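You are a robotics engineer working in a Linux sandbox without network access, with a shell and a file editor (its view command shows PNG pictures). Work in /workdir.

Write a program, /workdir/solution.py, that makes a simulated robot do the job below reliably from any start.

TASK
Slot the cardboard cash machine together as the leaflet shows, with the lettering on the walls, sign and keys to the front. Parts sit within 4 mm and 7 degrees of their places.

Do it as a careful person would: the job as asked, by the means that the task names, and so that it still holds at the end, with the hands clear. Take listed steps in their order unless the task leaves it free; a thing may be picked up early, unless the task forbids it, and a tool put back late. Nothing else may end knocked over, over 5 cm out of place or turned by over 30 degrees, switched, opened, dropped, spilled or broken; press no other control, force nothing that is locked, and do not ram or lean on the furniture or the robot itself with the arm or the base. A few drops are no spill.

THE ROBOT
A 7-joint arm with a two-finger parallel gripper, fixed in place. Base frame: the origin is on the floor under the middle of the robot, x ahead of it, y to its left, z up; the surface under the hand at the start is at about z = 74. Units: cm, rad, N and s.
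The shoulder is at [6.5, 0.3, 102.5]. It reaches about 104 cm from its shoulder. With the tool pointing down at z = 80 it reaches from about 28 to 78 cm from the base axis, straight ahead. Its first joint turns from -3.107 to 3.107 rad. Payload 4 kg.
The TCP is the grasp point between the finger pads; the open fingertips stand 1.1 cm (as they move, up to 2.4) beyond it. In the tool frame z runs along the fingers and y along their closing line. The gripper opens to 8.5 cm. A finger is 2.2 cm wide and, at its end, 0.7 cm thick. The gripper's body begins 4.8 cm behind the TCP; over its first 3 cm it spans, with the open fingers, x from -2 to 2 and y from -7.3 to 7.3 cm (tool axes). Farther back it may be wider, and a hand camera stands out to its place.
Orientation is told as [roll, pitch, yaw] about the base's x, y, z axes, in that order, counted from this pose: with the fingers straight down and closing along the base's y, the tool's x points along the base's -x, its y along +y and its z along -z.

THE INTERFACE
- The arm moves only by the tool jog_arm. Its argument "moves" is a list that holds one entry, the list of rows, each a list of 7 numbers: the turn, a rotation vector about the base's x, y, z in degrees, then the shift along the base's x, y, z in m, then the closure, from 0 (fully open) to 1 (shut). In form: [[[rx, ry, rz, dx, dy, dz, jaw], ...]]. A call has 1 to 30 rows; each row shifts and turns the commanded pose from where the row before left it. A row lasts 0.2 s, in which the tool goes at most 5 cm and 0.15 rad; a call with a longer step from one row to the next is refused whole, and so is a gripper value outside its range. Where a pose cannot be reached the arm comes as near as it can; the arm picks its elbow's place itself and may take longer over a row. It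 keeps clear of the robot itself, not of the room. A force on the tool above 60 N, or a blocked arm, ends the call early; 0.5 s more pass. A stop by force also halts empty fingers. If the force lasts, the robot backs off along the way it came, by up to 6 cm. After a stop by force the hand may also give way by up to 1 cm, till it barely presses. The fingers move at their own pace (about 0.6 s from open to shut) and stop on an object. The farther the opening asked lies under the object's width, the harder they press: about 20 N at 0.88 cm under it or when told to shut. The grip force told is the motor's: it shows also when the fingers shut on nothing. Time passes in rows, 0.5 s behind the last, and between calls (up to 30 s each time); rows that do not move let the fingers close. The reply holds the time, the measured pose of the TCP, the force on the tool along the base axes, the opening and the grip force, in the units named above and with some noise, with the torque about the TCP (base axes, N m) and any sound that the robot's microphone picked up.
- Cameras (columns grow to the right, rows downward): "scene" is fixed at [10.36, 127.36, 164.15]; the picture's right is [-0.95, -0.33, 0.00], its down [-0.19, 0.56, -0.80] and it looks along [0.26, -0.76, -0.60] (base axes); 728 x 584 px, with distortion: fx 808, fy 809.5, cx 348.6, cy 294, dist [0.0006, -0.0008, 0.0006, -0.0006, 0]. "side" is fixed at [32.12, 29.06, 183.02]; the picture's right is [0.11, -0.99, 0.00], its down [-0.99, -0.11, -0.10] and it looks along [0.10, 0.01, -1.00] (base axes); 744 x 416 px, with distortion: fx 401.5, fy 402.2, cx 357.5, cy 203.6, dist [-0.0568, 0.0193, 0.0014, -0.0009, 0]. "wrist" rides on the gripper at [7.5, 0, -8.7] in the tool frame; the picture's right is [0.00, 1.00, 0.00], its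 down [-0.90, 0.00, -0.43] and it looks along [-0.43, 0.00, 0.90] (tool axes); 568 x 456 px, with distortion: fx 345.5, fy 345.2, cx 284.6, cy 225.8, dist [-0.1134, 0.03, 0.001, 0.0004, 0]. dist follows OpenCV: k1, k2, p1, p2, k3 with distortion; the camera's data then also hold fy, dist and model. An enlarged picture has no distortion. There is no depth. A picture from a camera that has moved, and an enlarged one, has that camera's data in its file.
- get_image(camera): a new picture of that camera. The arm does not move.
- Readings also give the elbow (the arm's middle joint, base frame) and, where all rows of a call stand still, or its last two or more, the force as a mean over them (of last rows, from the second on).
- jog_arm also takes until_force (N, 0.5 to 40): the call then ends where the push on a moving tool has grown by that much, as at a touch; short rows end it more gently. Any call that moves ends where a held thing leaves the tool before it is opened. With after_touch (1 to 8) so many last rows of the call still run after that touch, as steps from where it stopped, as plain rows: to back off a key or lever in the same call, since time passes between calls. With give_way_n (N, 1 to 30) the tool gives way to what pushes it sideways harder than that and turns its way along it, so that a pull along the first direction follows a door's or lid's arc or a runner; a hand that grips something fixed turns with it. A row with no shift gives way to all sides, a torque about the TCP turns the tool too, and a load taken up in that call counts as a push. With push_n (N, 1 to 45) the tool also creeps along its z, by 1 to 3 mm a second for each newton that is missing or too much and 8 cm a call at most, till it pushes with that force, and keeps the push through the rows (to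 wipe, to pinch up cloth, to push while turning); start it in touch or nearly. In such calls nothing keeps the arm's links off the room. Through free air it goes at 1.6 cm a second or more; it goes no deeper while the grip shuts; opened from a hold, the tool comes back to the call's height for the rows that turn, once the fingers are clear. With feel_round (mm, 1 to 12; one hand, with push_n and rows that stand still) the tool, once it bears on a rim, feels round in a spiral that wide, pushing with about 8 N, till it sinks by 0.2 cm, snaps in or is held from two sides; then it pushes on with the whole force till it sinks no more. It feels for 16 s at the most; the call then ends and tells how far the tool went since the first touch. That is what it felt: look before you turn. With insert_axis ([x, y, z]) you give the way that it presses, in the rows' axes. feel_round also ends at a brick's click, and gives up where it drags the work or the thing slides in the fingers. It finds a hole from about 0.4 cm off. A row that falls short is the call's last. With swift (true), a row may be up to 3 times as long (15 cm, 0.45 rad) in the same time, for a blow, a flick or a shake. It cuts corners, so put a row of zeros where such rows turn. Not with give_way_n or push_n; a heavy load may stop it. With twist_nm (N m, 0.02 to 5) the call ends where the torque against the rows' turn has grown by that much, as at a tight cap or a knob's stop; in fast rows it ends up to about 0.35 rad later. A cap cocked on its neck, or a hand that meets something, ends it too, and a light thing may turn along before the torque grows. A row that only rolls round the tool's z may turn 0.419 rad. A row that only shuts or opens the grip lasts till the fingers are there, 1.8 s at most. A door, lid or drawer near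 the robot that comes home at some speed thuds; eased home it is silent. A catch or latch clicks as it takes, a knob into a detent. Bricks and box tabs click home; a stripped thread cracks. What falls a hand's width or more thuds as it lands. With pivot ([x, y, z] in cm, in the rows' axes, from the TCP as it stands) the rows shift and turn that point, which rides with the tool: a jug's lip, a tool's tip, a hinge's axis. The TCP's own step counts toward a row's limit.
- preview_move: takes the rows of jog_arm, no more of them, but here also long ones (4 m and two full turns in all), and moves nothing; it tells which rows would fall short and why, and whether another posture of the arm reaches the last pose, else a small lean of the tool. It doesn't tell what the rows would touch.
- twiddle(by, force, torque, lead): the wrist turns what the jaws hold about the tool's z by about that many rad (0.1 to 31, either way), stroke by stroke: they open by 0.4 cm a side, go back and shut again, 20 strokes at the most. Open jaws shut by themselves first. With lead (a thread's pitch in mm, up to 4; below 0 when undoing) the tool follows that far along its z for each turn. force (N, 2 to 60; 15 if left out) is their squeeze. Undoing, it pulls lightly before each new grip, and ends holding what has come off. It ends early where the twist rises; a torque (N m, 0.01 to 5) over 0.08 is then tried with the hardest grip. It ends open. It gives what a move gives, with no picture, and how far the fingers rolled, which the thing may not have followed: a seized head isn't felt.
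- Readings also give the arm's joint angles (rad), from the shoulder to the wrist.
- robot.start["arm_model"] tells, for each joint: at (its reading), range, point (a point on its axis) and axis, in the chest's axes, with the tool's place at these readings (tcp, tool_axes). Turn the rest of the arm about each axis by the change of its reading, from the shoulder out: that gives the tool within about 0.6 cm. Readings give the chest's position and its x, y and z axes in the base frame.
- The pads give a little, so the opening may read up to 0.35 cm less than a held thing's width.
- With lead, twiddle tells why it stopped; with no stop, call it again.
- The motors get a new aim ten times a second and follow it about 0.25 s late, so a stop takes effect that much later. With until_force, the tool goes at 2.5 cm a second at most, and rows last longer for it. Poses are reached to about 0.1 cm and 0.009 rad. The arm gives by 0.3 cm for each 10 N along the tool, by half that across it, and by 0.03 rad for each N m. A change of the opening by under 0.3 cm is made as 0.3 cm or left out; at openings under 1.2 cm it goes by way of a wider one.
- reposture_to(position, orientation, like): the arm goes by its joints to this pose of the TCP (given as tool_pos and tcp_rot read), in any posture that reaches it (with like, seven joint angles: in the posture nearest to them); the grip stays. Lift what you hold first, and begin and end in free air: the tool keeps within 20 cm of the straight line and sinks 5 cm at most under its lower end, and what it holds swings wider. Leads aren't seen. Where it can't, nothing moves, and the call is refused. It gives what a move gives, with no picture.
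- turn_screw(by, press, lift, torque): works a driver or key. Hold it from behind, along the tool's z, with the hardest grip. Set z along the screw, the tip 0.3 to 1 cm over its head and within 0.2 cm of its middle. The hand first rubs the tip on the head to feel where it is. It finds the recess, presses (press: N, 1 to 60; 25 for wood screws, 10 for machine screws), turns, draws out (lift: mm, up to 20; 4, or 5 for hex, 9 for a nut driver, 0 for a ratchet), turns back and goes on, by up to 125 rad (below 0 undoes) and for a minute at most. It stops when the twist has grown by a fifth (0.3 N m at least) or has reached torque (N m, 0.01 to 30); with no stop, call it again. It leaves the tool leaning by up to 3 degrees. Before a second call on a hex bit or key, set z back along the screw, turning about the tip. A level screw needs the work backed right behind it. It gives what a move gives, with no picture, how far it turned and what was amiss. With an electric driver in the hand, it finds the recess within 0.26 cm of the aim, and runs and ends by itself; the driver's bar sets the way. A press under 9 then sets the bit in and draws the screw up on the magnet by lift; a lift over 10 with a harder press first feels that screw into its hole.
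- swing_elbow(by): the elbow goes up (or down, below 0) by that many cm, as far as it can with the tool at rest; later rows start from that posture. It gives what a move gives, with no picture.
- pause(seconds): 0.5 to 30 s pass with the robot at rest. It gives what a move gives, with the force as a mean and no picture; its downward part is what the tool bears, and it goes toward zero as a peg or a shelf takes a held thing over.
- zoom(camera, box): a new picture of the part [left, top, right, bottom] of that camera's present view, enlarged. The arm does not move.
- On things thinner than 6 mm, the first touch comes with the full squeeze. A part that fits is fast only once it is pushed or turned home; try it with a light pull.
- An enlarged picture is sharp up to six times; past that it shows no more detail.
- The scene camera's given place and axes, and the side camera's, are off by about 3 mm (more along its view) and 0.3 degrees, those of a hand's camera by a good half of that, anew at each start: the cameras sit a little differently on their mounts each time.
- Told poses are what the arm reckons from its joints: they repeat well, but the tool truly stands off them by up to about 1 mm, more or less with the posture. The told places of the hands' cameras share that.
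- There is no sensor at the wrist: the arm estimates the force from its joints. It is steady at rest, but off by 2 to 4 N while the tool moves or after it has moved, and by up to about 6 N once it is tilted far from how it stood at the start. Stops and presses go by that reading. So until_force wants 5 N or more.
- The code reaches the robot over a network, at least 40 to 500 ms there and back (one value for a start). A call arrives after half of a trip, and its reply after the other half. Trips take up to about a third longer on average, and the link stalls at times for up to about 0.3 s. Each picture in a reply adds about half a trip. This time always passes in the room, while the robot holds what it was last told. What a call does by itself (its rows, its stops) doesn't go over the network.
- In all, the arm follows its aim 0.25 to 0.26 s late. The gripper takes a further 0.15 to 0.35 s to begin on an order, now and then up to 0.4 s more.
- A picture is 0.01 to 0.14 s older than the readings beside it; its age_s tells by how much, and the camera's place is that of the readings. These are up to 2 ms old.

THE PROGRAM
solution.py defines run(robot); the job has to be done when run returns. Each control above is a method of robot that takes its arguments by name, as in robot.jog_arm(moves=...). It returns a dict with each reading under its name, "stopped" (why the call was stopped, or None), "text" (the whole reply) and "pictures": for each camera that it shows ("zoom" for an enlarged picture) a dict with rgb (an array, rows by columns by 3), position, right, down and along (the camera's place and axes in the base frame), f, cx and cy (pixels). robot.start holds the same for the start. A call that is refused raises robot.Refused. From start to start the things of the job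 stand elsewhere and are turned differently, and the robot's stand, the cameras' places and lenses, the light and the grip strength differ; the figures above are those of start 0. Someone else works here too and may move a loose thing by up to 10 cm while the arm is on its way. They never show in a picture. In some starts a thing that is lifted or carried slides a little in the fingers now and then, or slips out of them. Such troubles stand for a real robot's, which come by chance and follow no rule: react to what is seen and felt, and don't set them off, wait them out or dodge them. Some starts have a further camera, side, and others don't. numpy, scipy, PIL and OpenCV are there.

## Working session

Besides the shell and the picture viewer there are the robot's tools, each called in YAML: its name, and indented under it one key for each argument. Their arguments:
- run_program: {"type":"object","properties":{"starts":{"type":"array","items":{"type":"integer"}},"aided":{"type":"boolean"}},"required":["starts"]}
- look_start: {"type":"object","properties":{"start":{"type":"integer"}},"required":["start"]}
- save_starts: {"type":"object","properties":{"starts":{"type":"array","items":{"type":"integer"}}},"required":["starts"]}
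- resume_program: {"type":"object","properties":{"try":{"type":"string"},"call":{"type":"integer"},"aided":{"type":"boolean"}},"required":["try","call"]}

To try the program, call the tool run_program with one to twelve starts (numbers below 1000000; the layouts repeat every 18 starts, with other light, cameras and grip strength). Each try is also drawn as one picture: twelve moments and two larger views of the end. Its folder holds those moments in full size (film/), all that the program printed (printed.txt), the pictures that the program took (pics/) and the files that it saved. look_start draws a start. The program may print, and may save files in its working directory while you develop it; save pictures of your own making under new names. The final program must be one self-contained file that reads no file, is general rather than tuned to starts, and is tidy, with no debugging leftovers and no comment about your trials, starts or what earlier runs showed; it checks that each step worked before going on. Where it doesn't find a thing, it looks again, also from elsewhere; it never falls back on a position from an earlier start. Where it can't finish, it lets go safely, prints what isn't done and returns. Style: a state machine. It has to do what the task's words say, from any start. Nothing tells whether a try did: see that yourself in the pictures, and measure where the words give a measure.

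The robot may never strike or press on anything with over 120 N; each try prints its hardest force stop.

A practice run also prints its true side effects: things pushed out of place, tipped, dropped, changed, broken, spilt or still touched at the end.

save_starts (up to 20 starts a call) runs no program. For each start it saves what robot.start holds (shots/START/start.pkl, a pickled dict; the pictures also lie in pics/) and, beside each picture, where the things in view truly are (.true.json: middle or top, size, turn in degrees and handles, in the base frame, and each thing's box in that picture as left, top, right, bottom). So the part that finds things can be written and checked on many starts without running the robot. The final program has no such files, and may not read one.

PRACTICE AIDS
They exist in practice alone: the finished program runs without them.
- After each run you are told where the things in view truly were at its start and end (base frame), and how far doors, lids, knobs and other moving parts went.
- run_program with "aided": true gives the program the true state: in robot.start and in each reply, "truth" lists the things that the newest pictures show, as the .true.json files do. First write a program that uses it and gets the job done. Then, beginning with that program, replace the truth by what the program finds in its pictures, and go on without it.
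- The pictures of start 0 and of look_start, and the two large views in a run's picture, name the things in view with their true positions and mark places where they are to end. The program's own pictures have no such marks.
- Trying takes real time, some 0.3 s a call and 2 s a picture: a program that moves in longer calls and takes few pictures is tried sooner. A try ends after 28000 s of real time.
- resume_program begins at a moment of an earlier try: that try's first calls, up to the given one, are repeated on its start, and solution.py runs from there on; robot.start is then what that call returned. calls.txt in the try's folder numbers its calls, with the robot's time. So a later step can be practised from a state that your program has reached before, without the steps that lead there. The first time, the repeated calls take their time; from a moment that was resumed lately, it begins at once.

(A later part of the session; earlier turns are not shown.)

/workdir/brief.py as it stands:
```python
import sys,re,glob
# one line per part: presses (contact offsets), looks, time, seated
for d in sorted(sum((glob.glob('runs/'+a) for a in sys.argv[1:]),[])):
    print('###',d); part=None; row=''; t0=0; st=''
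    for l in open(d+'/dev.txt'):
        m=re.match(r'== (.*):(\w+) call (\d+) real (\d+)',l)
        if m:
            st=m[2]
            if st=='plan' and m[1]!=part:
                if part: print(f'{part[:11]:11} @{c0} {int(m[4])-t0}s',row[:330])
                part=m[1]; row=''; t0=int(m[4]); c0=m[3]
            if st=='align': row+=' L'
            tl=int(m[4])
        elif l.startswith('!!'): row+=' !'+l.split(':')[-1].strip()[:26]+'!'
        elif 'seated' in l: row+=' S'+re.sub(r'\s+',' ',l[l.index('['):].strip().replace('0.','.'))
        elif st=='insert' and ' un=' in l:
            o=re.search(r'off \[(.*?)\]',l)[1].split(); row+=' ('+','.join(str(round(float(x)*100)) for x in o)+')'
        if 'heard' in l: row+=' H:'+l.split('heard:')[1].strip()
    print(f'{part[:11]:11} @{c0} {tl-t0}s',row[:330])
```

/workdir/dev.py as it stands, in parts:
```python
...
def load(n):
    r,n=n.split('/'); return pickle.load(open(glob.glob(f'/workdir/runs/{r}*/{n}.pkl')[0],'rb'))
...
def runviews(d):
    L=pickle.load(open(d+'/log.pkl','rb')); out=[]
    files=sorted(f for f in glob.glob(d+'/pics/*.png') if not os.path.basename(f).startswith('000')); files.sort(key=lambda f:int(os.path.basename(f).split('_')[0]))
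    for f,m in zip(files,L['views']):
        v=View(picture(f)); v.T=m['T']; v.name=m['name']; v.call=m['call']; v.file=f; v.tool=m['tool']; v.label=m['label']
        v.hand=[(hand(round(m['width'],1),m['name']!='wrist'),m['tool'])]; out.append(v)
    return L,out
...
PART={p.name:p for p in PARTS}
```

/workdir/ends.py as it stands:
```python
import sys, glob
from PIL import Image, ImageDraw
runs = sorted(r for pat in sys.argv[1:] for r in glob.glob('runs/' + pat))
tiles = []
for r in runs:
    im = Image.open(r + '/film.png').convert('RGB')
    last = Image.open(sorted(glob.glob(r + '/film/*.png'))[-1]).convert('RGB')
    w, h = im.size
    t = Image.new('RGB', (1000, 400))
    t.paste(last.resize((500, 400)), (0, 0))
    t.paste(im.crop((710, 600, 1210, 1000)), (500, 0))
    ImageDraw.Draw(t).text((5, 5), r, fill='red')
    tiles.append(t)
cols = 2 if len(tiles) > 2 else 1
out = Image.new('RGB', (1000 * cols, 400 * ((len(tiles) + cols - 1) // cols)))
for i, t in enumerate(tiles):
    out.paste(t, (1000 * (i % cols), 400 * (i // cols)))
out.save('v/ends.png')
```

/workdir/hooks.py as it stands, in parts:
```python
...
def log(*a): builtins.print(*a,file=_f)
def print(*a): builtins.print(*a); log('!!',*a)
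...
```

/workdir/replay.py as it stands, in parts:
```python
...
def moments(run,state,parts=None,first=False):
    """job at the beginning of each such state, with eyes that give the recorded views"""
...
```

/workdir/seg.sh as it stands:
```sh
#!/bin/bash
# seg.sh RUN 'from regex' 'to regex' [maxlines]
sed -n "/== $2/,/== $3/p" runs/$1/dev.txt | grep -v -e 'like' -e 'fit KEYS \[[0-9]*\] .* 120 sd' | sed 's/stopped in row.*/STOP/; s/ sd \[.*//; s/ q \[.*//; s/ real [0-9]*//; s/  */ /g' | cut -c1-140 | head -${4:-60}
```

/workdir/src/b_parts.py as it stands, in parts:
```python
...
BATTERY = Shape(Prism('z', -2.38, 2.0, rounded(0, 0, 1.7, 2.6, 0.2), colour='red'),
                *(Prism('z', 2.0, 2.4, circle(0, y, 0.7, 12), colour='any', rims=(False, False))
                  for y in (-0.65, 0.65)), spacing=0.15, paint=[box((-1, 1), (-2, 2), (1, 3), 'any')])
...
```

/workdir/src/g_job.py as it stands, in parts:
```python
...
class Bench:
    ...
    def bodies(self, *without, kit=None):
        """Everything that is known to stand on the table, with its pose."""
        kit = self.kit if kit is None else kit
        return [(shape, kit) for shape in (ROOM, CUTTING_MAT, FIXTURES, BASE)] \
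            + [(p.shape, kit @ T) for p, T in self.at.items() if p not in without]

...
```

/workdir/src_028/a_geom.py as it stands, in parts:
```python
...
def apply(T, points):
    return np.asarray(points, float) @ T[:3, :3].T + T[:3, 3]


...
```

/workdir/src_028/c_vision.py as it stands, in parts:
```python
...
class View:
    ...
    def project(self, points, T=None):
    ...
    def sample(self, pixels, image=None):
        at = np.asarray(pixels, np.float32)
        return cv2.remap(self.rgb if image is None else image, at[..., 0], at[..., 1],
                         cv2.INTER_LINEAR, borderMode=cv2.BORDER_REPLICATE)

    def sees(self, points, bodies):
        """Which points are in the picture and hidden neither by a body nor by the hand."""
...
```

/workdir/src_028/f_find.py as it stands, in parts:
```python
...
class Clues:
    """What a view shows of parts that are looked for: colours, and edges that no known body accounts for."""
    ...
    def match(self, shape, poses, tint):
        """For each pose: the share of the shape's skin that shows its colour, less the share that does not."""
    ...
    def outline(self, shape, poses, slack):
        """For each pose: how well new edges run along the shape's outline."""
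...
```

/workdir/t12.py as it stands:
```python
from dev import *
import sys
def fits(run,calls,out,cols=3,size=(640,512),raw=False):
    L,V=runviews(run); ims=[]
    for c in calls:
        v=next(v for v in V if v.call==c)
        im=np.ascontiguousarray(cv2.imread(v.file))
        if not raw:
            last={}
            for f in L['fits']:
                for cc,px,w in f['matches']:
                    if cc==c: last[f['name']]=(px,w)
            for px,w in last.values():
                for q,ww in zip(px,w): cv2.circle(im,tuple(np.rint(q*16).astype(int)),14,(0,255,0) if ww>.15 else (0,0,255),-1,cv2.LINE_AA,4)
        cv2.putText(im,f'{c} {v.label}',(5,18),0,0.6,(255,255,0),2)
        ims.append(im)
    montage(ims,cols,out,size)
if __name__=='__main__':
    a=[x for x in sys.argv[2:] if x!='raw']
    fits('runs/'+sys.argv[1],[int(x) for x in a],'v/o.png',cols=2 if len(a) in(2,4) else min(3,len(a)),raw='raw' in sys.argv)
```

```bash
cd /workdir && grep -n -m3 'like' runs/033_start113/dev.txt; python - <<'EOF'
import pickle
L=pickle.load(open('/workdir/runs/033_start113/log.pkl','rb'))
print([(v['call'],v['name'][0]) for v in L['views'] if 30<v['call']<120])
EOF
python t12.py 033_start113 32 114 45 46 49 52 raw 2>&1 | tail -1
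```

```text
32:     like 0.86
83:     like 0.01
[(32, 'w'), (33, 's'), (45, 'w'), (46, 's'), (49, 'w'), (52, 'w'), (53, 's'), (56, 'w'), (57, 's'), (60, 'w'), (63, 'w'), (66, 'w'), (69, 'w'), (70, 's'), (73, 'w'), (74, 's'), (77, 'w'), (80, 'w'), (83, 'w'), (86, 'w'), (89, 'w'), (90, 's'), (93, 'w'), (94, 's'), (97, 'w'), (100, 'w'), (103, 'w'), (106, 'w'), (109, 'w'), (110, 's'), (114, 'w'), (115, 's'), (119, 'w')]
```

View /workdir/v/o.png

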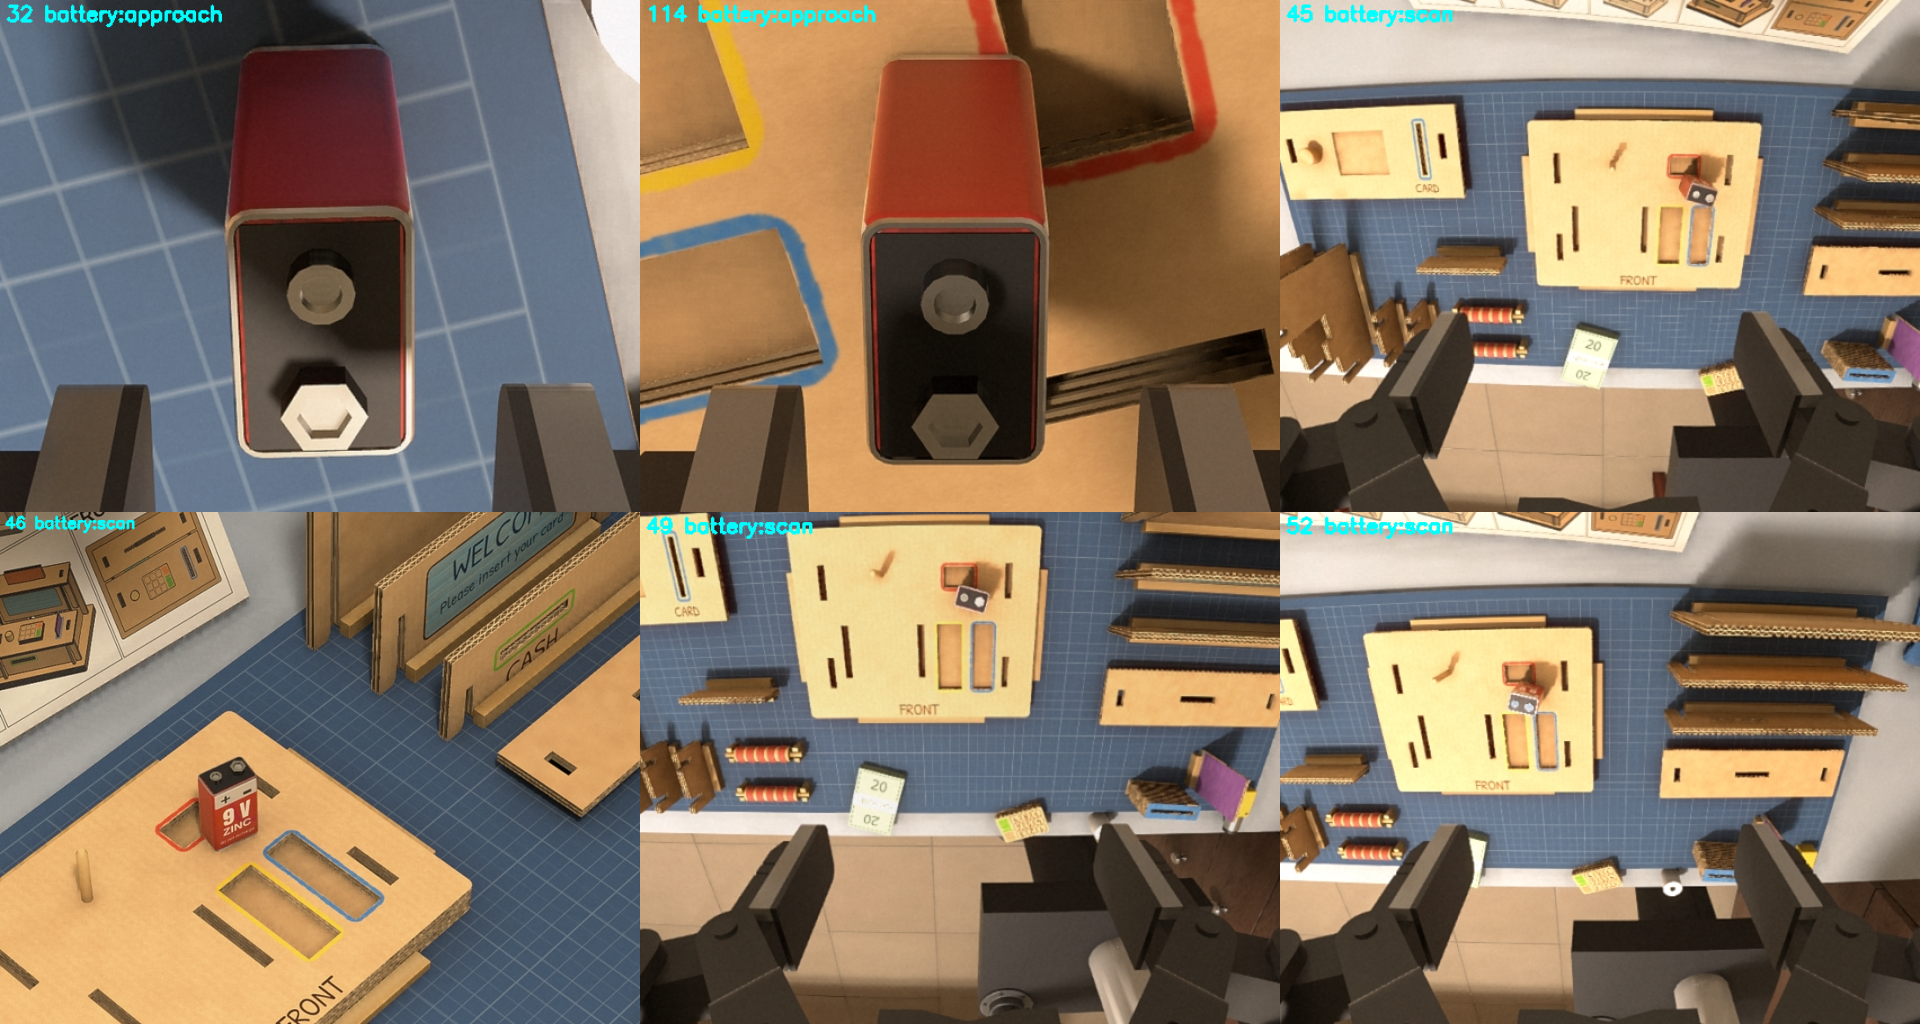

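```bash
cd /workdir && cat > t60.py <<'EOF'
from replay import *
run='033_start113'
L,V=runviews('runs/'+run); kit=L['kit']
j=next(j for j in moments(run,'approach') if j.call>100); b=j.bench; p=PART['battery']; T=kit@b.at[p]
rows,cols=BATTERY.skin
for v in V:
    if not 44<v.call<116: continue
    c=Clues(v,kit,b.bodies(p))
    P=apply(T,rows[cols=='red',0]); ok=v.sees(P,[(BATTERY,T)]+b.bodies(p)[3:])
    if ok.sum()<5: continue
    t=v.sample(v.project(P[ok])[None],c.tone)[0]
    print(v.call,v.name[0],ok.sum(),np.percentile(t[:,0],(25,50,75)).round(2),np.percentile(t[:,1],(25,50,75)).round(2),np.median(t[:,2]).round(2),'match %.2f'%c.match(BATTERY,T[None],c.tint)[0],'outl %.2f'%c.outline(BATTERY,T[None],1)[0])
v=next(v for v in V if v.call==46); 
for v in V:
    if v.call in(45,49,57,70,94):
        c=Clues(v,kit,b.bodies(p))
        for q,col in((PART['sign'],'orange'),(PART['back roller'],'red'),(PART['back wall'],'card')):
            r,cs=q.shape.skin; Tq=kit@q.rack; P=apply(Tq,r[cs==col,0]); ok=v.sees(P,b.bodies()[3:])
            if ok.sum()>10:
                t=v.sample(v.project(P[ok])[None],c.tone)[0]; print(v.call,q.name,np.percentile(t[:,0],(10,50,90,99)).round(2),np.percentile(t[:,1],(10,50,90)).round(2))
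EOF
OMP_NUM_THREADS=1 python t60.py
```

```text
45 w 168 [0.6  0.69 0.77] [-0.66 -0.62 -0.59] 0.25 match -0.27 outl 0.41
46 s 168 [0.71 0.93 1.  ] [-0.64 -0.61 -0.49] 0.42 match -0.34 outl 0.50
49 w 24 [0.34 0.36 0.39] [-0.35 -0.33 -0.3 ] 0.53 match -0.03 outl 0.50
52 w 156 [0.54 0.62 0.72] [-0.63 -0.59 -0.54] 0.26 match -0.25 outl 0.22
53 s 168 [0.72 0.94 0.99] [-0.65 -0.62 -0.51] 0.42 match -0.34 outl 0.51
70 s 168 [0.68 0.91 0.96] [-0.65 -0.61 -0.49] 0.38 match -0.31 outl 0.36
77 w 168 [0.57 0.65 0.91] [-0.66 -0.62 -0.58] 0.19 match -0.51 outl 0.45
80 w 156 [0.56 0.6  0.67] [-0.65 -0.6  -0.55] 0.25 match -0.13 outl 0.33
83 w 168 [0.41 0.63 0.77] [-0.61 -0.58 -0.43] 0.25 match -0.22 outl 0.58
86 w 155 [0.41 0.69 1.03] [-0.64 -0.58 -0.46] 0.53 match -0.43 outl 0.24
90 s 168 [0.72 0.88 0.95] [-0.64 -0.6  -0.48] 0.39 match -0.26 outl 0.46
114 w 72 [0.87 0.95 1.02] [-0.69 -0.67 -0.66] 0.21 match -0.31 outl 0.56
115 s 96 [0.66 0.87 0.97] [-0.57 -0.5  -0.41] 0.46 match -0.08 outl 0.22
45 back roller [0.47 0.7  0.9  0.96] [-0.57 -0.4  -0.21]
45 back wall [0.38 0.43 0.46 0.5 ] [-0.69 -0.62 -0.5 ]
49 back roller [0.56 0.72 0.92 0.96] [-0.57 -0.42 -0.27]
49 back wall [0.41 0.43 0.45 0.45] [-0.64 -0.6  -0.57]
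70 back roller [0.61 0.97 1.01 1.03] [-0.53 -0.5  -0.19]
```

```bash
cd /workdir && python brief.py '033*' | grep -e '###' -e '!' -e ') (.*) (.*) (.*) (' | cut -c1-250; python ends.py '033*'
```

```text
### runs/033_start112
### runs/033_start113
battery     @29 2354s  H:thud !it has slipped out of the ! !the battery is not where i! !it is nowhere to be seen! !it is nowhere to be seen! !it is nowhere to be seen! !it is nowhere to be seen! !it is nowhere to be seen! !it is nowhere to be seen!
### runs/033_start114
card        @342 151s  !it has slipped out of the ! L (-2,-3,669) (1,-3,186) (2,6,14) S[ .04 .02 .05 1.01 .20 -.47]
### runs/033_start115
roof        @396 541s  !it has slipped out of the ! !there is no way to take ho! !there is no way to take ho! !there is no way to take ho! L (-4,-12,142) (10,7,2) S[ .06 .03 .10 .05 -.49 -.07]
### runs/033_start116
battery     @29 93s  L (3,-1,106) (6,5,52) (-8,-10,53) (-2,7,54) L (5,-7,111) (-2,-2,-8) S[ -.01 .05 -.11 .41 -.79 178.62]
### runs/033_start117
left side w @241 119s  L (0,-9,154) (-2,13,120) (2,17,118) (3,-18,116) (-3,-14,7) S[-.03 .00 .00 -.56 .34 .44]
card        @354 181s  L (-2,1,673) (-1,3,431) (7,9,427) (-7,-6,431) (2,-7,429) (-7,5,430) (-2,10,428) (-11,17,10) (-3,19,9) S[ .02 .06 .01 1.06 -.48 -.49]
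### runs/033_start118
back wall   @282 100s  L (2,6,1449) (1,-4,969) (7,7,360) (11,0,46) (10,0,45) S[ .02 -.16 .06 .05 .22 .09]
card        @352 342s  L (0,7,663) (2,12,431) (18,13,428) (-6,-8,428) (-3,-3,427) (-12,-6,429) (-6,-1,425) (-6,4,428) (3,12,424) (-3,18,417) (38,30,384) (70,36,332) (77,32,207) (70,40,126) (71,33,67) (70,34,66) L (4,3,177) (3,3,-5) S[ .06 .03 -.01 1.
roof        @419 179s  L (0,8,140) (5,3,101) (-6,9,100) (4,-19,100) (3,-4,105) (-9,-4,102) (-9,-1,101) L (-2,12,145) (4,23,101) (-2,29,101) (-15,3,5) S[-.01 .02 .07 -.11 1.28 .22]
### runs/033_start119
deck        @322 184s  L (3,9,144) (-1,8,95) (14,10,71) (14,15,68) (-10,-11,76) (-14,-6,69) (7,-1,70) (16,2,67) L (-9,15,148) (-6,18,-10) S[ .05 .00 .02 -.13 -.09 -.09]
sign        @416 206s  H:thud !it has slipped out of the ! L (-6,4,161) (6,-3,-3) S[ .02 .13 .00 -.16 .29 .31]
### runs/033_start120
motor       @49 170s  !the motor is not where it ! L (0,-9,107) (1,6,62) (0,-3,3) S[ .00 -.01 -.03 .96 .45 -.71]
### runs/033_start121
motor       @51 427s  !it has slipped out of the ! L (-1,6,161) (-7,1,-5) !it has been shifted! !it has been shifted! L !it has slid too far in the! L (5,-1,142) (0,3,14) L (-2,-4,112) (5,6,4) S[.02 .02 .01 .06 1.19 .22]
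front rolle @301 181s  !it has slipped out of the ! L (1,2,247) (-10,6,-7) S[ .01 .08 -.03 .48 -.30 .29]
card        @510 131s  !it has been shifted! L (6,0,663) (1,-8,166) (8,2,-3) S[-.03 .02 -.06 -.77 -.13 .25]
### runs/033_start122
battery     @29 125s  L (-4,3,107) (7,2,45) (-2,-5,46) (-2,6,44) L (-1,-9,102) (0,0,37) (-12,1,40) (13,-11,42) L (2,-18,100) (7,-3,-6) S[ .07 .05 -.18 .75 .56 -179.21]
card sleeve @105 83s  L (4,0,103) (5,-3,65) (0,-2,67) (-6,0,65) L (6,10,102) (6,8,20) (6,8,21) S[ -.00 .03 .04 .04 .00 179.74]
left side w @255 167s  L (8,0,169) (-2,0,101) (1,3,100) (-1,-8,3) !it does not sit in its pla! L (0,-4,11) (2,-1,9) S[-.08 -.10 .14 1.08 -1.53 -.00]
### runs/033_start123
battery     @29 109s  L (-1,-1,111) (4,1,57) (0,4,55) (-4,-5,54) L (-4,10,105) (1,-5,60) (-8,8,2) S[ -.07 .04 -.04 .46 -.25 -179.74]
right side  @222 160s  L (-1,2,156) (1,1,127) (-1,7,124) (-2,-6,122) (-1,-6,120) (4,11,127) (7,6,112) (-1,5,40) (-3,5,39) S[-.14 -.03 .16 .40 -.20 .42]
```

```bash
cd /workdir && ./seg.sh 033_start118 'card:align' 'key block:plan' 90 | grep -v -e 'fit CARD' | sed 's/ w 0.*//' ; ./seg.sh 033_start117 'card:align' 'key block:plan' 90 | grep 'fit group' | head -3
```

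```text
== card:align call 364
 fit group [365] [-0.07 -0.16 0.01 -0.08 0.04 0.06] 0.90/0.52 315
 fit group [366] [-0.03 0.01 -0.03 -0.03 0.07 0.05] 0.97/0.59 500
 fit group [365, 366] [ 0.02 -0.00 0.02 -0.01 0.04 0.13] 1.00/0.73 374
== card:insert call 366
 367 jog 2 un=8 t 558.9 off [-0.00 0.07 6.63] rot [ 0.20 -0.35 0.42] F [-0.1, -1.8, 1.2]
 368 jog 20 un=6 t 562.4 off [0.02 0.12 4.31] rot [ 0.32 -0.35 0.30] F [-0.6, -1.9, 2.2]
 369 jog 15 t 565.9 off [0.11 0.05 4.26] rot [ 0.03 -0.29 -0.10] F [-2.1, -2.3, 7.0]
 370 jog 19 un=8 t 567.3 off [0.18 0.13 4.28] rot [ 0.20 -0.69 -0.10] F [-1.2, -0.9, 4.0]
 371 jog 20 un=6 t 569.3 off [-0.06 -0.08 4.28] rot [ 0.14 -0.40 0.30] F [0.9, -0.7, 2.6]
 372 jog 15 t 572.9 off [-0.07 -0.06 4.24] rot [ 0.43 -0.52 0.13] F [0.3, 0.7, 7.9]
 373 jog 19 un=8 t 574.3 off [-0.03 -0.03 4.27] rot [ 0.43 -0.63 0.19] F [1.5, 0.1, 3.3]
 374 jog 20 un=6 t 576.2 off [-0.12 -0.06 4.29] rot [ 0.43 -0.29 0.19] F [-0.2, 0.7, 2.4]
 375 jog 15 t 579.8 off [-0.09 -0.05 4.21] rot [ 0.03 -0.46 0.13] F [-0.8, -1.8, 6.8]
 376 jog 19 un=8 t 581.1 off [-0.06 -0.01 4.25] rot [ 0.03 -0.35 0.13] F [-1.0, -1.1, 3.4]
 377 jog 20 un=6 t 583.1 off [-0.06 0.04 4.28] rot [ 0.03 -0.35 0.19] F [-0.6, -2.2, 2.3]
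 378 jog 15 t 586.6 off [-0.01 0.06 4.20] rot [ 0.43 -0.40 0.30] F [0.1, -1.4, 8.1]
 379 jog 19 un=8 t 588.0 off [0.03 0.12 4.24] rot [ 0.55 -0.52 0.42] F [-0.8, -1.4, 3.8]
 380 jog 20 un=6 t 590.2 off [-0.03 0.18 4.17] rot [ 0.43 -0.23 0.42] F [0.5, 0.1, 2.9]
 381 jog 15 t 593.7 off [-0.06 0.22 4.11] rot [ 0.43 -0.23 0.07] F [1.1, -0.8, 7.2]
 382 jog 19 un=8 t 595.3 off [0.38 0.30 3.84] rot [ 0.55 -0.80 0.13] F [1.8, -2.0, 2.9]
 383 jog 15 t 598.9 off [0.43 0.33 3.79] rot [ 0.60 -0.75 0.13] F [1.8, -1.3, 6.7]
 384 jog 18 un=8 t 600.5 off [0.70 0.36 3.32] rot [ 0.83 -0.92 0.14] F [-0.2, -2.3, -0.3]
 385 jog 15 t 604.1 off [0.77 0.44 3.09] rot [ 0.95 -1.15 0.14] F [0.2, -2.1, 1.1]
 386 jog 15 un=8 t 605.9 off [0.77 0.32 2.07] rot [ 0.83 -0.92 0.14] F [0.1, -2.0, 1.0]
 387 jog 15 t 609.4 off [0.73 0.38 1.72] rot [ 0.77 -0.92 0.02] F [-1.3, -2.0, 0.8]
 388 jog 11 un=8 t 611.1 off [0.70 0.40 1.26] rot [ 0.77 -0.92 0.02] F [-0.2, -1.4, 0.7]
 389 jog 15 t 614.7 off [0.72 0.35 0.81] rot [ 0.66 -1.09 0.02] F [-0.7, -2.3, 2.1]
 390 jog 8 un=8 t 616.5 off [0.71 0.33 0.67] rot [ 0.60 -1.21 -0.09] F [-0.2, -1.6, 3.2]
 391 jog 7 un=8 t 618.2 off [0.70 0.34 0.66] rot [ 0.60 -1.15 -0.09] F [-0.1, -2.6, 3.6]
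 392 jog 2 t 619.1 off [0.75 0.37 1.45] rot [ 0.60 -1.15 0.02] F [0.1, -2.1, -1.2]
== card:align call 392
 fit group [393] [-0.04 -0.03 -0.10 0.01 -0.03 -0.11] 0.86/0.44 244
 fit group [394] [ 0.11 -0.09 0.06 -0.12 0.12 -0.10] 0.84/0.44 409
 fit group [393, 394] [0.09 0.03 0.07 0.01 0.02 0.34] 0.97/0.57 372
== card:insert call 394
 395 jog 3 un=8 t 622.3 off [0.04 0.03 1.77] rot [0.33 0.07 0.04] F [-0.1, -2.2, 0.0]
 396 jog 11 un=6 t 625.4 off [ 0.03 0.03 -0.05] rot [ 0.33 -0.05 0.04] F [-0.7, -0.8, 1.8]
== card:release call 396
 397 jog 1 t 626.9 off [ 0.03 0.03 -0.05] rot [ 0.33 -0.05 0.04] F [-0.7, -0.8, 1.1] w 1.27 0.0 4s 
 398 jog 3 t 628.0 [61.84, 22.52, 89.6] F [-0.2, -0.8, 1.3] w 1.27 0.1 1s 
== card:verify call 398
 fit group [399] [ 0.06 -0.06 -0.03 -0.01 -0.14 -0.11] 0.88/0.52 333
 fit group [400] [ 0.00 -0.06 0.00 -0.14 0.11 -0.02] 0.85/0.48 461
 seated card [ 0.06 0.03 -0.01 1.00 0.21 0.13]
== card:choose call 400 mem 324
== key block:plan call 400
 fit group [368] [ 0.11 -0.11 0.05 -0.04 0.09 -0.06] 0.95/0.58 325
 fit group [369] [ 0.01 -0.05 -0.08 0.08 0.05 0.09] 0.88/0.53 480
 fit group [368, 369] [ 0.01 -0.01 0.01 0.02 0.00 -0.06] 0.97/0.64 626
```

View /workdir/v/ends.png

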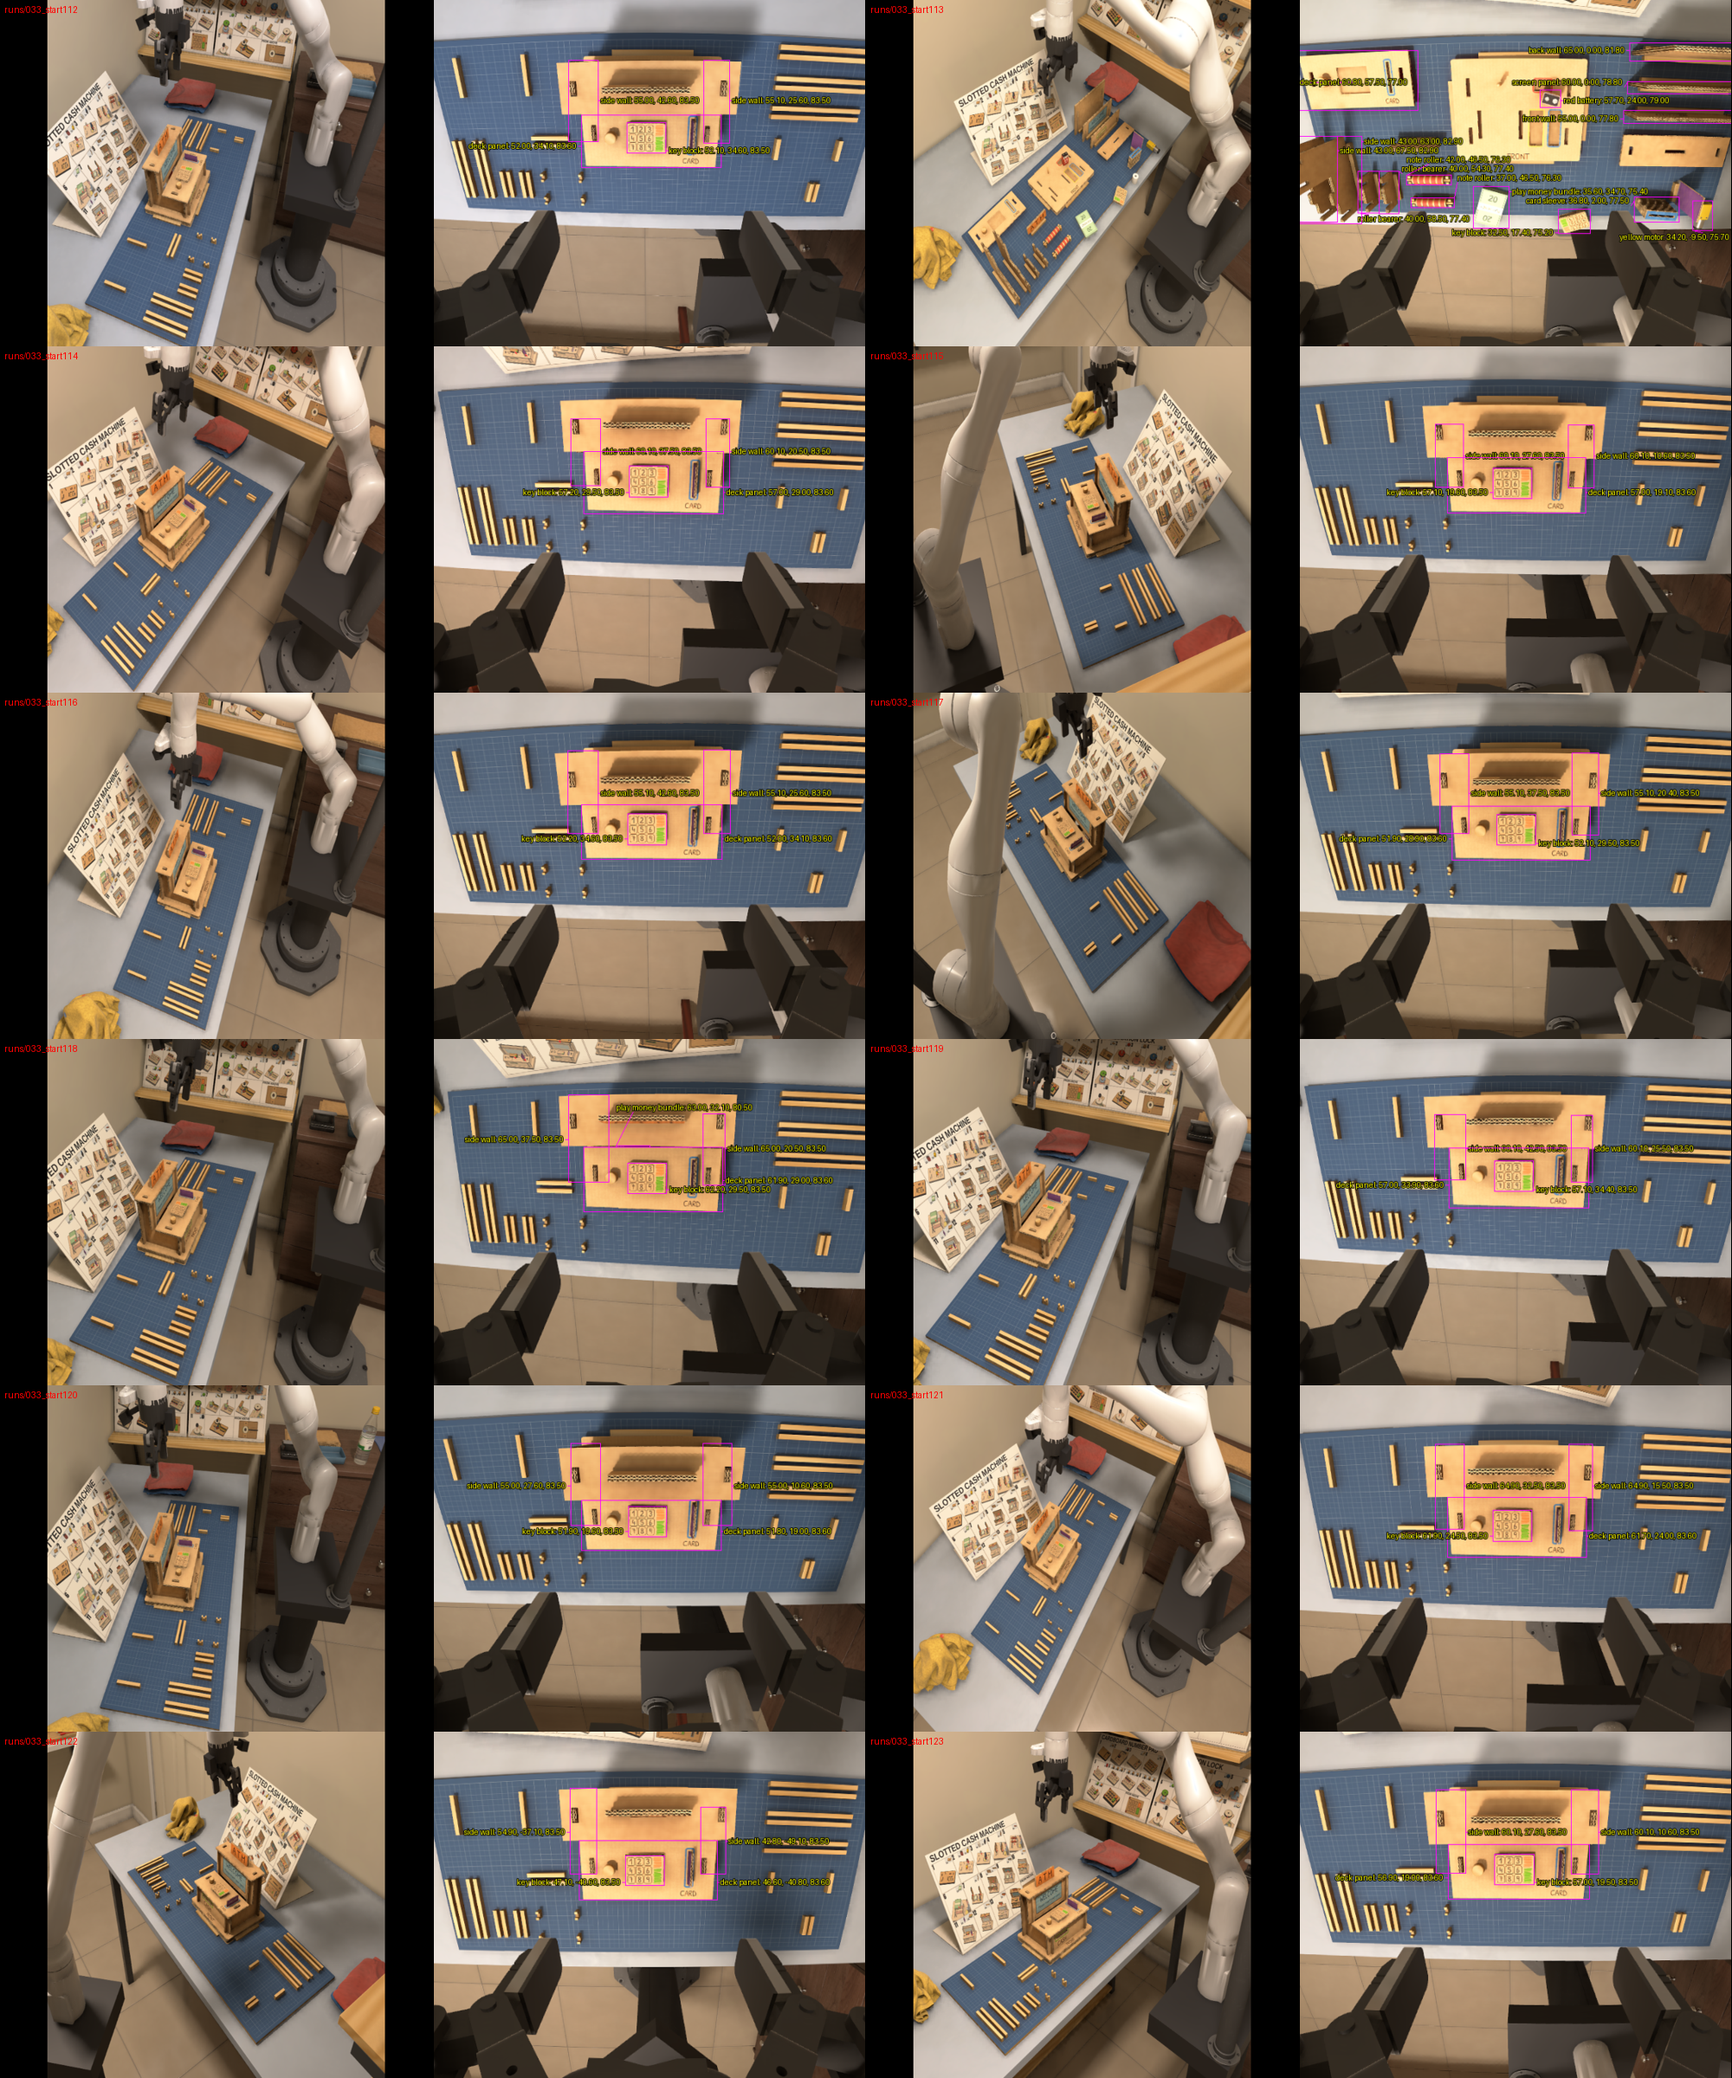

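```bash
cd /workdir && ./seg.sh 033_start115 'roof:plan' 'sign:plan' 400 | grep -v -e ' jog [0-9]* t [0-9.]* \[' -e ' swi ' -e 'choose_grasp None' -e 'fit [A-Z]* \[[0-9]*, [0-9]*, [0-9]*' | sed 's/ w [0-9].*//' | head -70
```

```text
== roof:plan call 396
 choose_grasp c2.99 w5.8 o6.8 r6.9 tcp[ 0.00 -0.04 1.43] z[ 0.00 -0.00 -1.00] cam[ 0.00 1.00 -0.00] 2s
== roof:approach call 396
 fit ROOF [399] [0.05 0.04 0.12 0.35 0.01 0.01] 1.00/0.82 217
== roof:grip call 399
 401 jog 5 un=7 t 634.1 [53.34, -9.89, 78.26] F [0.2, -2.2, 1.9]
 402 jog 2 un=7 t 635.2 [53.24, -9.87, 77.71] F [0.4, -1.7, 0.5]
 404 jog 2 t 637.7 off [-11.48 -29.01 -12.70] rot [0.35 0.12 0.01] F [0.9, -0.1, -1.1]
== roof:carry call 404
 406 jog 16 t 641.0 off [-1.88 -4.41 6.16] rot [-0.28 0.23 -0.10] F [-0.8, -1.7, 1.4]
 407 pau se=1 t 642.7 off [-1.83 -4.40 6.16] rot [-0.40 0.12 -0.16] F [0.5, -2.3, 1.3]
!! roof: it has slipped out of the fingers
== roof:recover call 407
== roof:choose call 408 mem 325
== roof:scan call 408
 find roof 5 [ -2.24 -12.49 5.10 -140.38 -12.53 -3.49] [(1.1, -2.2, -12.5, 5.1), (1.1, -2.2, -12.5, 5.1), (1.08, -2.2, -12.5, 5.1)] 46s
== roof:plan call 419
== roof:inspect call 419
== roof:choose call 429 mem 444
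== roof:plan call 429
 choose_grasp c3.91 w5.8 o7.3 r6.9 tcp[ 0.00 -0.04 1.88] z[ 0.00 -0.00 -1.00] cam[ 0.00 -1.00 0.00] 1s
 choose_grasp c3.91 w5.8 o7.3 r6.9 tcp[ 0.00 -0.04 1.88] z[ 0.00 -0.00 -1.00] cam[ 0.00 -1.00 0.00] 1s
 choose_grasp c3.91 w5.8 o7.3 r6.9 tcp[ 0.00 -0.04 1.88] z[ 0.00 -0.00 -1.00] cam[ 0.00 1.00 -0.00] 0s
 choose_grasp c3.91 w5.8 o7.3 r6.9 tcp[ 0.00 -0.04 1.88] z[ 0.00 -0.00 -1.00] cam[ 0.00 1.00 -0.00] 0s
 choose_grasp c4.24 w5.8 o7.3 r6.9 tcp[ 0.00 -0.04 1.88] z[ 0.00 -0.00 -1.00] cam[ 0.00 -1.00 0.00] 2s
 choose_grasp c4.24 w5.8 o7.3 r6.9 tcp[ 0.00 -0.04 1.88] z[ 0.00 -0.00 -1.00] cam[ 0.00 -1.00 0.00] 2s
 choose_grasp c4.24 w5.8 o7.3 r6.9 tcp[ 0.00 -0.04 1.88] z[ 0.00 -0.00 -1.00] cam[ 0.00 1.00 -0.00] 1s
 choose_grasp c4.24 w5.8 o7.3 r6.9 tcp[ 0.00 -0.04 1.88] z[ 0.00 -0.00 -1.00] cam[ 0.00 1.00 -0.00] 1s
 choose_grasp c4.24 w5.8 o7.3 r6.9 tcp[ 0.00 -0.04 1.88] z[ 0.00 -0.00 -1.00] cam[ 0.00 -1.00 0.00] 1s
 choose_grasp c4.24 w5.8 o7.3 r6.9 tcp[ 0.00 -0.04 1.88] z[ 0.00 -0.00 -1.00] cam[ 0.00 -1.00 0.00] 2s
 choose_grasp c4.24 w5.8 o7.3 r6.9 tcp[ 0.00 -0.04 1.88] z[ 0.00 -0.00 -1.00] cam[ 0.00 1.00 -0.00] 1s
 choose_grasp c4.24 w5.8 o7.3 r6.9 tcp[ 0.00 -0.04 1.88] z[ 0.00 -0.00 -1.00] cam[ 0.00 1.00 -0.00] 2s
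!! roof: there is no way to take hold of it
== roof:recover call 429
== roof:choose call 430 mem 444
== roof:scan call 430
 find roof 5 [ -2.24 -12.47 5.09 -140.32 -12.55 -3.44] [(1.1, -2.2, -12.5, 5.1), (0.67, 3.8, -0.0, 14.3), (0.57, 2.6, -5.1, 20.5)] 20s
== roof:plan call 441
== roof:inspect call 441
== roof:choose call 451 mem 444
== roof:plan call 451
 choose_grasp c3.91 w5.8 o7.3 r6.9 tcp[ 0.00 -0.04 1.88] z[ 0.00 -0.00 -1.00] cam[ 0.00 -1.00 0.00] 0s
 choose_grasp c3.91 w5.8 o7.3 r6.9 tcp[ 0.00 -0.04 1.88] z[ 0.00 -0.00 -1.00] cam[ 0.00 -1.00 0.00] 0s
 choose_grasp c3.91 w5.8 o7.3 r6.9 tcp[ 0.00 -0.04 1.88] z[ 0.00 -0.00 -1.00] cam[ 0.00 1.00 -0.00] 0s
 choose_grasp c3.91 w5.8 o7.3 r6.9 tcp[ 0.00 -0.04 1.88] z[ 0.00 -0.00 -1.00] cam[ 0.00 1.00 -0.00] 0s
 choose_grasp c4.24 w5.8 o7.3 r6.9 tcp[ 0.00 -0.04 1.88] z[ 0.00 -0.00 -1.00] cam[ 0.00 -1.00 0.00] 1s
 choose_grasp c4.24 w5.8 o7.3 r6.9 tcp[ 0.00 -0.04 1.88] z[ 0.00 -0.00 -1.00] cam[ 0.00 -1.00 0.00] 1s
 choose_grasp c4.24 w5.8 o7.3 r6.9 tcp[ 0.00 -0.04 1.88] z[ 0.00 -0.00 -1.00] cam[ 0.00 1.00 -0.00] 1s
 choose_grasp c4.24 w5.8 o7.3 r6.9 tcp[ 0.00 -0.04 1.88] z[ 0.00 -0.00 -1.00] cam[ 0.00 1.00 -0.00] 1s
 choose_grasp c4.24 w5.8 o7.3 r6.9 tcp[ 0.00 -0.04 1.88] z[ 0.00 -0.00 -1.00] cam[ 0.00 -1.00 0.00] 1s
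 choose_grasp c4.24 w5.8 o7.3 r6.9 tcp[ 0.00 -0.04 1.88] z[ 0.00 -0.00 -1.00] cam[ 0.00 -1.00 0.00] 1s
 choose_grasp c4.24 w5.8 o7.3 r6.9 tcp[ 0.00 -0.04 1.88] z[ 0.00 -0.00 -1.00] cam[ 0.00 1.00 -0.00] 1s
 choose_grasp c4.24 w5.8 o7.3 r6.9 tcp[ 0.00 -0.04 1.88] z[ 0.00 -0.00 -1.00] cam[ 0.00 1.00 -0.00] 1s
!! roof: there is no way to take hold of it
== roof:recover call 451
== roof:choose call 452 mem 444
== roof:scan call 452
 find roof 5 [ -2.23 -12.49 5.10 -140.32 -12.46 -3.55] [(1.09, -2.2, -12.5, 5.1), (1.09, -2.2, -12.5, 5.1), (0.66, 3.5, -0.4, 14.2)] 24s
== roof:plan call 463
== roof:inspect call 463
== roof:choose call 473 mem 444
== roof:plan call 473
 choose_grasp c3.91 w5.8 o7.3 r6.9 tcp[ 0.00 -0.04 1.88] z[ 0.00 -0.00 -1.00] cam[ 0.00 -1.00 0.00] 0s
 choose_grasp c3.91 w5.8 o7.3 r6.9 tcp[ 0.00 -0.04 1.88] z[ 0.00 -0.00 -1.00] cam[ 0.00 -1.00 0.00] 0s
 choose_grasp c3.91 w5.8 o7.3 r6.9 tcp[ 0.00 -0.04 1.88] z[ 0.00 -0.00 -1.00] cam[ 0.00 1.00 -0.00] 0s
 choose_grasp c3.91 w5.8 o7.3 r6.9 tcp[ 0.00 -0.04 1.88] z[ 0.00 -0.00 -1.00] cam[ 0.00 1.00 -0.00] 0s
 choose_grasp c4.24 w5.8 o7.3 r6.9 tcp[ 0.00 -0.04 1.88] z[ 0.00 -0.00 -1.00] cam[ 0.00 -1.00 0.00] 1s
 choose_grasp c4.24 w5.8 o7.3 r6.9 tcp[ 0.00 -0.04 1.88] z[ 0.00 -0.00 -1.00] cam[ 0.00 -1.00 0.00] 1s
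 choose_grasp c4.24 w5.8 o7.3 r6.9 tcp[ 0.00 -0.04 1.88] z[ 0.00 -0.00 -1.00] cam[ 0.00 1.00 -0.00] 1s
 choose_grasp c4.24 w5.8 o7.3 r6.9 tcp[ 0.00 -0.04 1.88] z[ 0.00 -0.00 -1.00] cam[ 0.00 1.00 -0.00] 1s
```

```bash
cd /workdir && cat src/e_qgrasp.py
```

```text
# ----------------------------------------------------------------------------
# Choosing how to hold a part
# ----------------------------------------------------------------------------

STEEPEST = 66
HOVER = 1.2


@lru_cache(None)
def holds(part):
    """Tool poses in the part's frame that pinch it, with their widths and how poorly each one holds."""
    tools, widths, costs = [], [], []
    for prism, at in part.pinches:
        width = prism.hi - prism.lo
        uv = grid(prism.low + 0.04, prism.high, 0.12, 0)[:, :2]
        uv = uv[prism.encloses(uv)]
        middle = (prism.axes @ apply(inv(at), part.shape.middle))[:2]
        edgewise = width > 3 and np.ptp(uv, axis=0).min() < 0.7
        depths = (0.15, 0.3, 0.45) * int(edgewise) + (0.6, 0.8, 1.05, 1.4, 1.8, 2.3, 2.8)
        for angle in np.radians(np.arange(0, 360, 7.5)):
            ahead, aside = np.array([np.cos(angle), np.sin(angle)]), np.array([-np.sin(angle), np.cos(angle)])
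            s, t = uv @ ahead, uv @ aside
            z = np.r_[ahead, 0] @ prism.axes
            for offset in (t.min() + t.max()) / 2 + np.arange(-12, 13) * np.clip(np.ptp(t) / 8, 0.4, 0.9):
                strip = np.abs(t - offset) < 1.05
                for depth in depths if strip.any() else ():
                    reach = s[strip].min() + depth
                    patch = uv[strip & (s < reach - 0.1)]
                    if len(patch) < (3 if edgewise else 14) or reach > s[strip].max() + 0.6:
                        continue
                    centre = patch.mean(0)
                    cost = 0.5 / max(norm(patch.std(0)), 0.3 * edgewise) + 0.1 * norm(centre - middle) + 0.12 * width \
                        + edgewise * (1.5 + 2 * max(0, 0.6 - depth) + max(0, 1 - len(patch) / 14)) \
                        + 0.8 * abs(centre @ aside - offset) + 0.3 * max(0, reach - centre @ ahead - 1.3)
                    tcp = np.r_[ahead * (reach - tip(width)) + aside * offset, 0] @ prism.axes
                    for y in (prism.axes[2], -prism.axes[2]):
                        toward_camera = (prism.axes @ np.cross(y, z))[:2] @ aside
                        end_unseen = width < 1 and ((t[s < reach + 1] - offset) * toward_camera).max() > 7.7
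                        tools.append(at @ pose(tcp, np.c_[np.cross(y, z), y, z]))
                        widths.append(width)
                        costs.append(cost + 0.35 * end_unseen)
    return np.array(tools), np.array(widths), np.array(costs)


class Grasp:
    """tool: the tool's pose in the part's frame. taken, goal: the part's poses when gripped and when let go.

    way: the part's offsets from the goal as it goes in. opening, release: the openings before and after.
    gates: as a part's, if the goal is not its place.
    """

    def __init__(self, tool, width, taken, goal, way, opening, release, cost):
        self.tool, self.width, self.taken, self.goal, self.way = tool, width, taken, goal, way
        self.opening, self.release, self.cost, self.gates = opening, release, cost, None


def along(way, height):
    """The offset at a height of a way that leads down."""
    return np.r_[[np.interp(height, way[::-1, 2], way[::-1, i]) for i in (0, 1)], height]


def swayed(way, gate, offset):
    """The way, bent so as to meet leaning walls at a gate and to set them upright below it."""
    heights = np.unique([*way[:, 2], gate, gate - 3])[::-1]
    return np.array([along(way, z) + offset * np.clip((z - gate) / 3 + 1, 0, z / gate) for z in heights])


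def strain(chain, tools):
    """How awkward each tool pose is for the arm: infinite where it cannot be taken."""
    lean = np.degrees(np.arccos((-tools[:, 2, 2]).clip(-1, 1)))
    reach, bend, roll = chain.stretch(tools)
    cost = 0.004 * lean + 0.12 * (reach - 69.5).clip(0) + 0.08 * (30 - reach).clip(0) \
        + 2 * (bend - 1.8).clip(0) + 0.8 * (np.abs(roll) - 2.3).clip(0)
    return np.where((lean < STEEPEST) & (reach > NEAREST) & (reach < FARTHEST) & (bend < 1.98), cost, np.inf)


def room(obstacles, opening, poses):
    """The least gap, up to 0.5 cm, that the hand leaves at any of the poses."""
    shape, least = hand(round(min(opening, OPEN), 1)), 0.5
    for T in poses:
        least = min(least, obstacles.gap(shape, T, 0.5)) if least > 0.1 else least
    return least


def best_opening(obstacles, tool, width, gaps):
    """The most room that the open hand can have on its way in to a pose, and the opening for it."""
    way = [tool @ pose((0, 0, -back)) for back in (0, 1.5, 3.5)]
    most, opening = max((round(room(obstacles, w, way), 2), -w) for w in np.clip(width + 2 * np.array(gaps), 1.3, OPEN))
    return most, -opening


def choose_grasp(chain, part, here, taken, goals, way, bodies, shunned=()):
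    """The best grasp that takes the part from here along a way into one of the goals, or None.

    shunned: the tool's poses on the part in grasps that have failed.
    """
    if not goals:
        return None
    tools, widths, costs = holds(part)
    for failed in shunned:
        costs = costs + 0.5 * ((tools[:, :3, :3] * failed[:3, :3]).sum((1, 2)) > 2.85)
    tips = np.array([np.c_[np.full_like(widths, x), s * (widths / 2 + y), tip(widths) - z, np.ones_like(widths)]
                     for x, y, z in ((0.75, 0.2, 0), (-0.75, 0.2, 0), (1.1, 0.6, 0.4), (-1.1, 0.6, 0.4))
                     for s in (-1, 1)])
    tips = np.einsum('nij,knj->nki', tools[:, :3], tips)
    bodies = [(shape, shifted(T, -0.07 * Z * (part.shape is CARD and shape is CUTTING_MAT))) for shape, T in bodies]
    others, at_pick, at_taken, *at_goals = (Obstacles([*bodies, *[(part.shape, T)] * (T is not None)])
                                            for T in (None, here, taken, *goals))

    def priced(T, obstacles, lift, costs):
        costs = costs + (strain(chain, T @ tools) + strain(chain, shifted(T @ tools, lift))) / 2
        usable = np.flatnonzero(np.isfinite(costs))
        if len(usable):
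            costs[usable[obstacles.gaps(apply(T, tips[usable]), 0.2).min(1) < 0.12]] = np.inf
        return costs

    @lru_cache(None)
    def picking(i):
        if room(at_taken, widths[i] + 0.3, [taken @ tools[i]]) < 0.12:
            return 0, OPEN
        return best_opening(at_pick, taken @ tools[i], widths[i], (0.3, 0.5, 0.75, 1.1))

    def placing(g, i):
        tool = goals[g] @ tools[i]
        held = room(others, widths[i], [shifted(tool, along(way, z)) for z in np.arange(0, way[0, 2] + 1, 2.0)])
        if held < 0.12:
            return 0, OPEN
        most, opening = best_opening(at_goals[g], tool, widths[i], (0.3, 0.55))
        return min(most, held), opening

    def hidden(g, i):
        hover = shifted(goals[g], way[0] + HOVER * Z)
        points, eye = apply(hover, thinned(part.shape.edges[:, 0], 30)), apply(hover @ tools[i], EYE)
        return np.any([shape.blocks(T, points, eye) for shape, T in bodies], 0).mean()

    costs = priced(taken, at_taken, 2.5 * Z, costs)
    table = np.array([priced(T, at, way[0] + HOVER * Z, costs + 0.3 * (1 + (T @ tools)[:, 2, 2]))
                      for T, at in zip(goals, at_goals)])
    best = None
    for flat in np.argsort(table, axis=None)[:min(np.isfinite(table).sum(), 1500)]:
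        g, i = np.unravel_index(flat, table.shape)
        if best and table[g, i] > best.cost - 0.05:
            break
        first, opening = picking(i)
        last, release = placing(g, i) if first >= 0.12 else (0, OPEN)
        cost = table[g, i] + 1.5 * sum(max(0, min(0.45, (OPEN - widths[i]) / 2) - r) for r in (first, last))
        cost += 2 * hidden(g, i) if last >= 0.12 else np.inf
        if cost < (best.cost if best else np.inf):
            best = Grasp(tools[i], widths[i], taken, goals[g], way, opening, release, cost)
    return best


def tipped(chain, part, here):
    """The pose of a standing panel when it leans a little toward the robot, as its rails allow."""
    normal = part.shape.prisms[0].axes[2]
    toward = normal * np.sign(normal @ apply(inv(here), chain.shoulder))
    foot = pose((0, 0, part.shape.low[2] + 0.4))
    return here @ foot @ pose(R=turn(np.cross(Z, toward), 2.5)) @ inv(foot)
```

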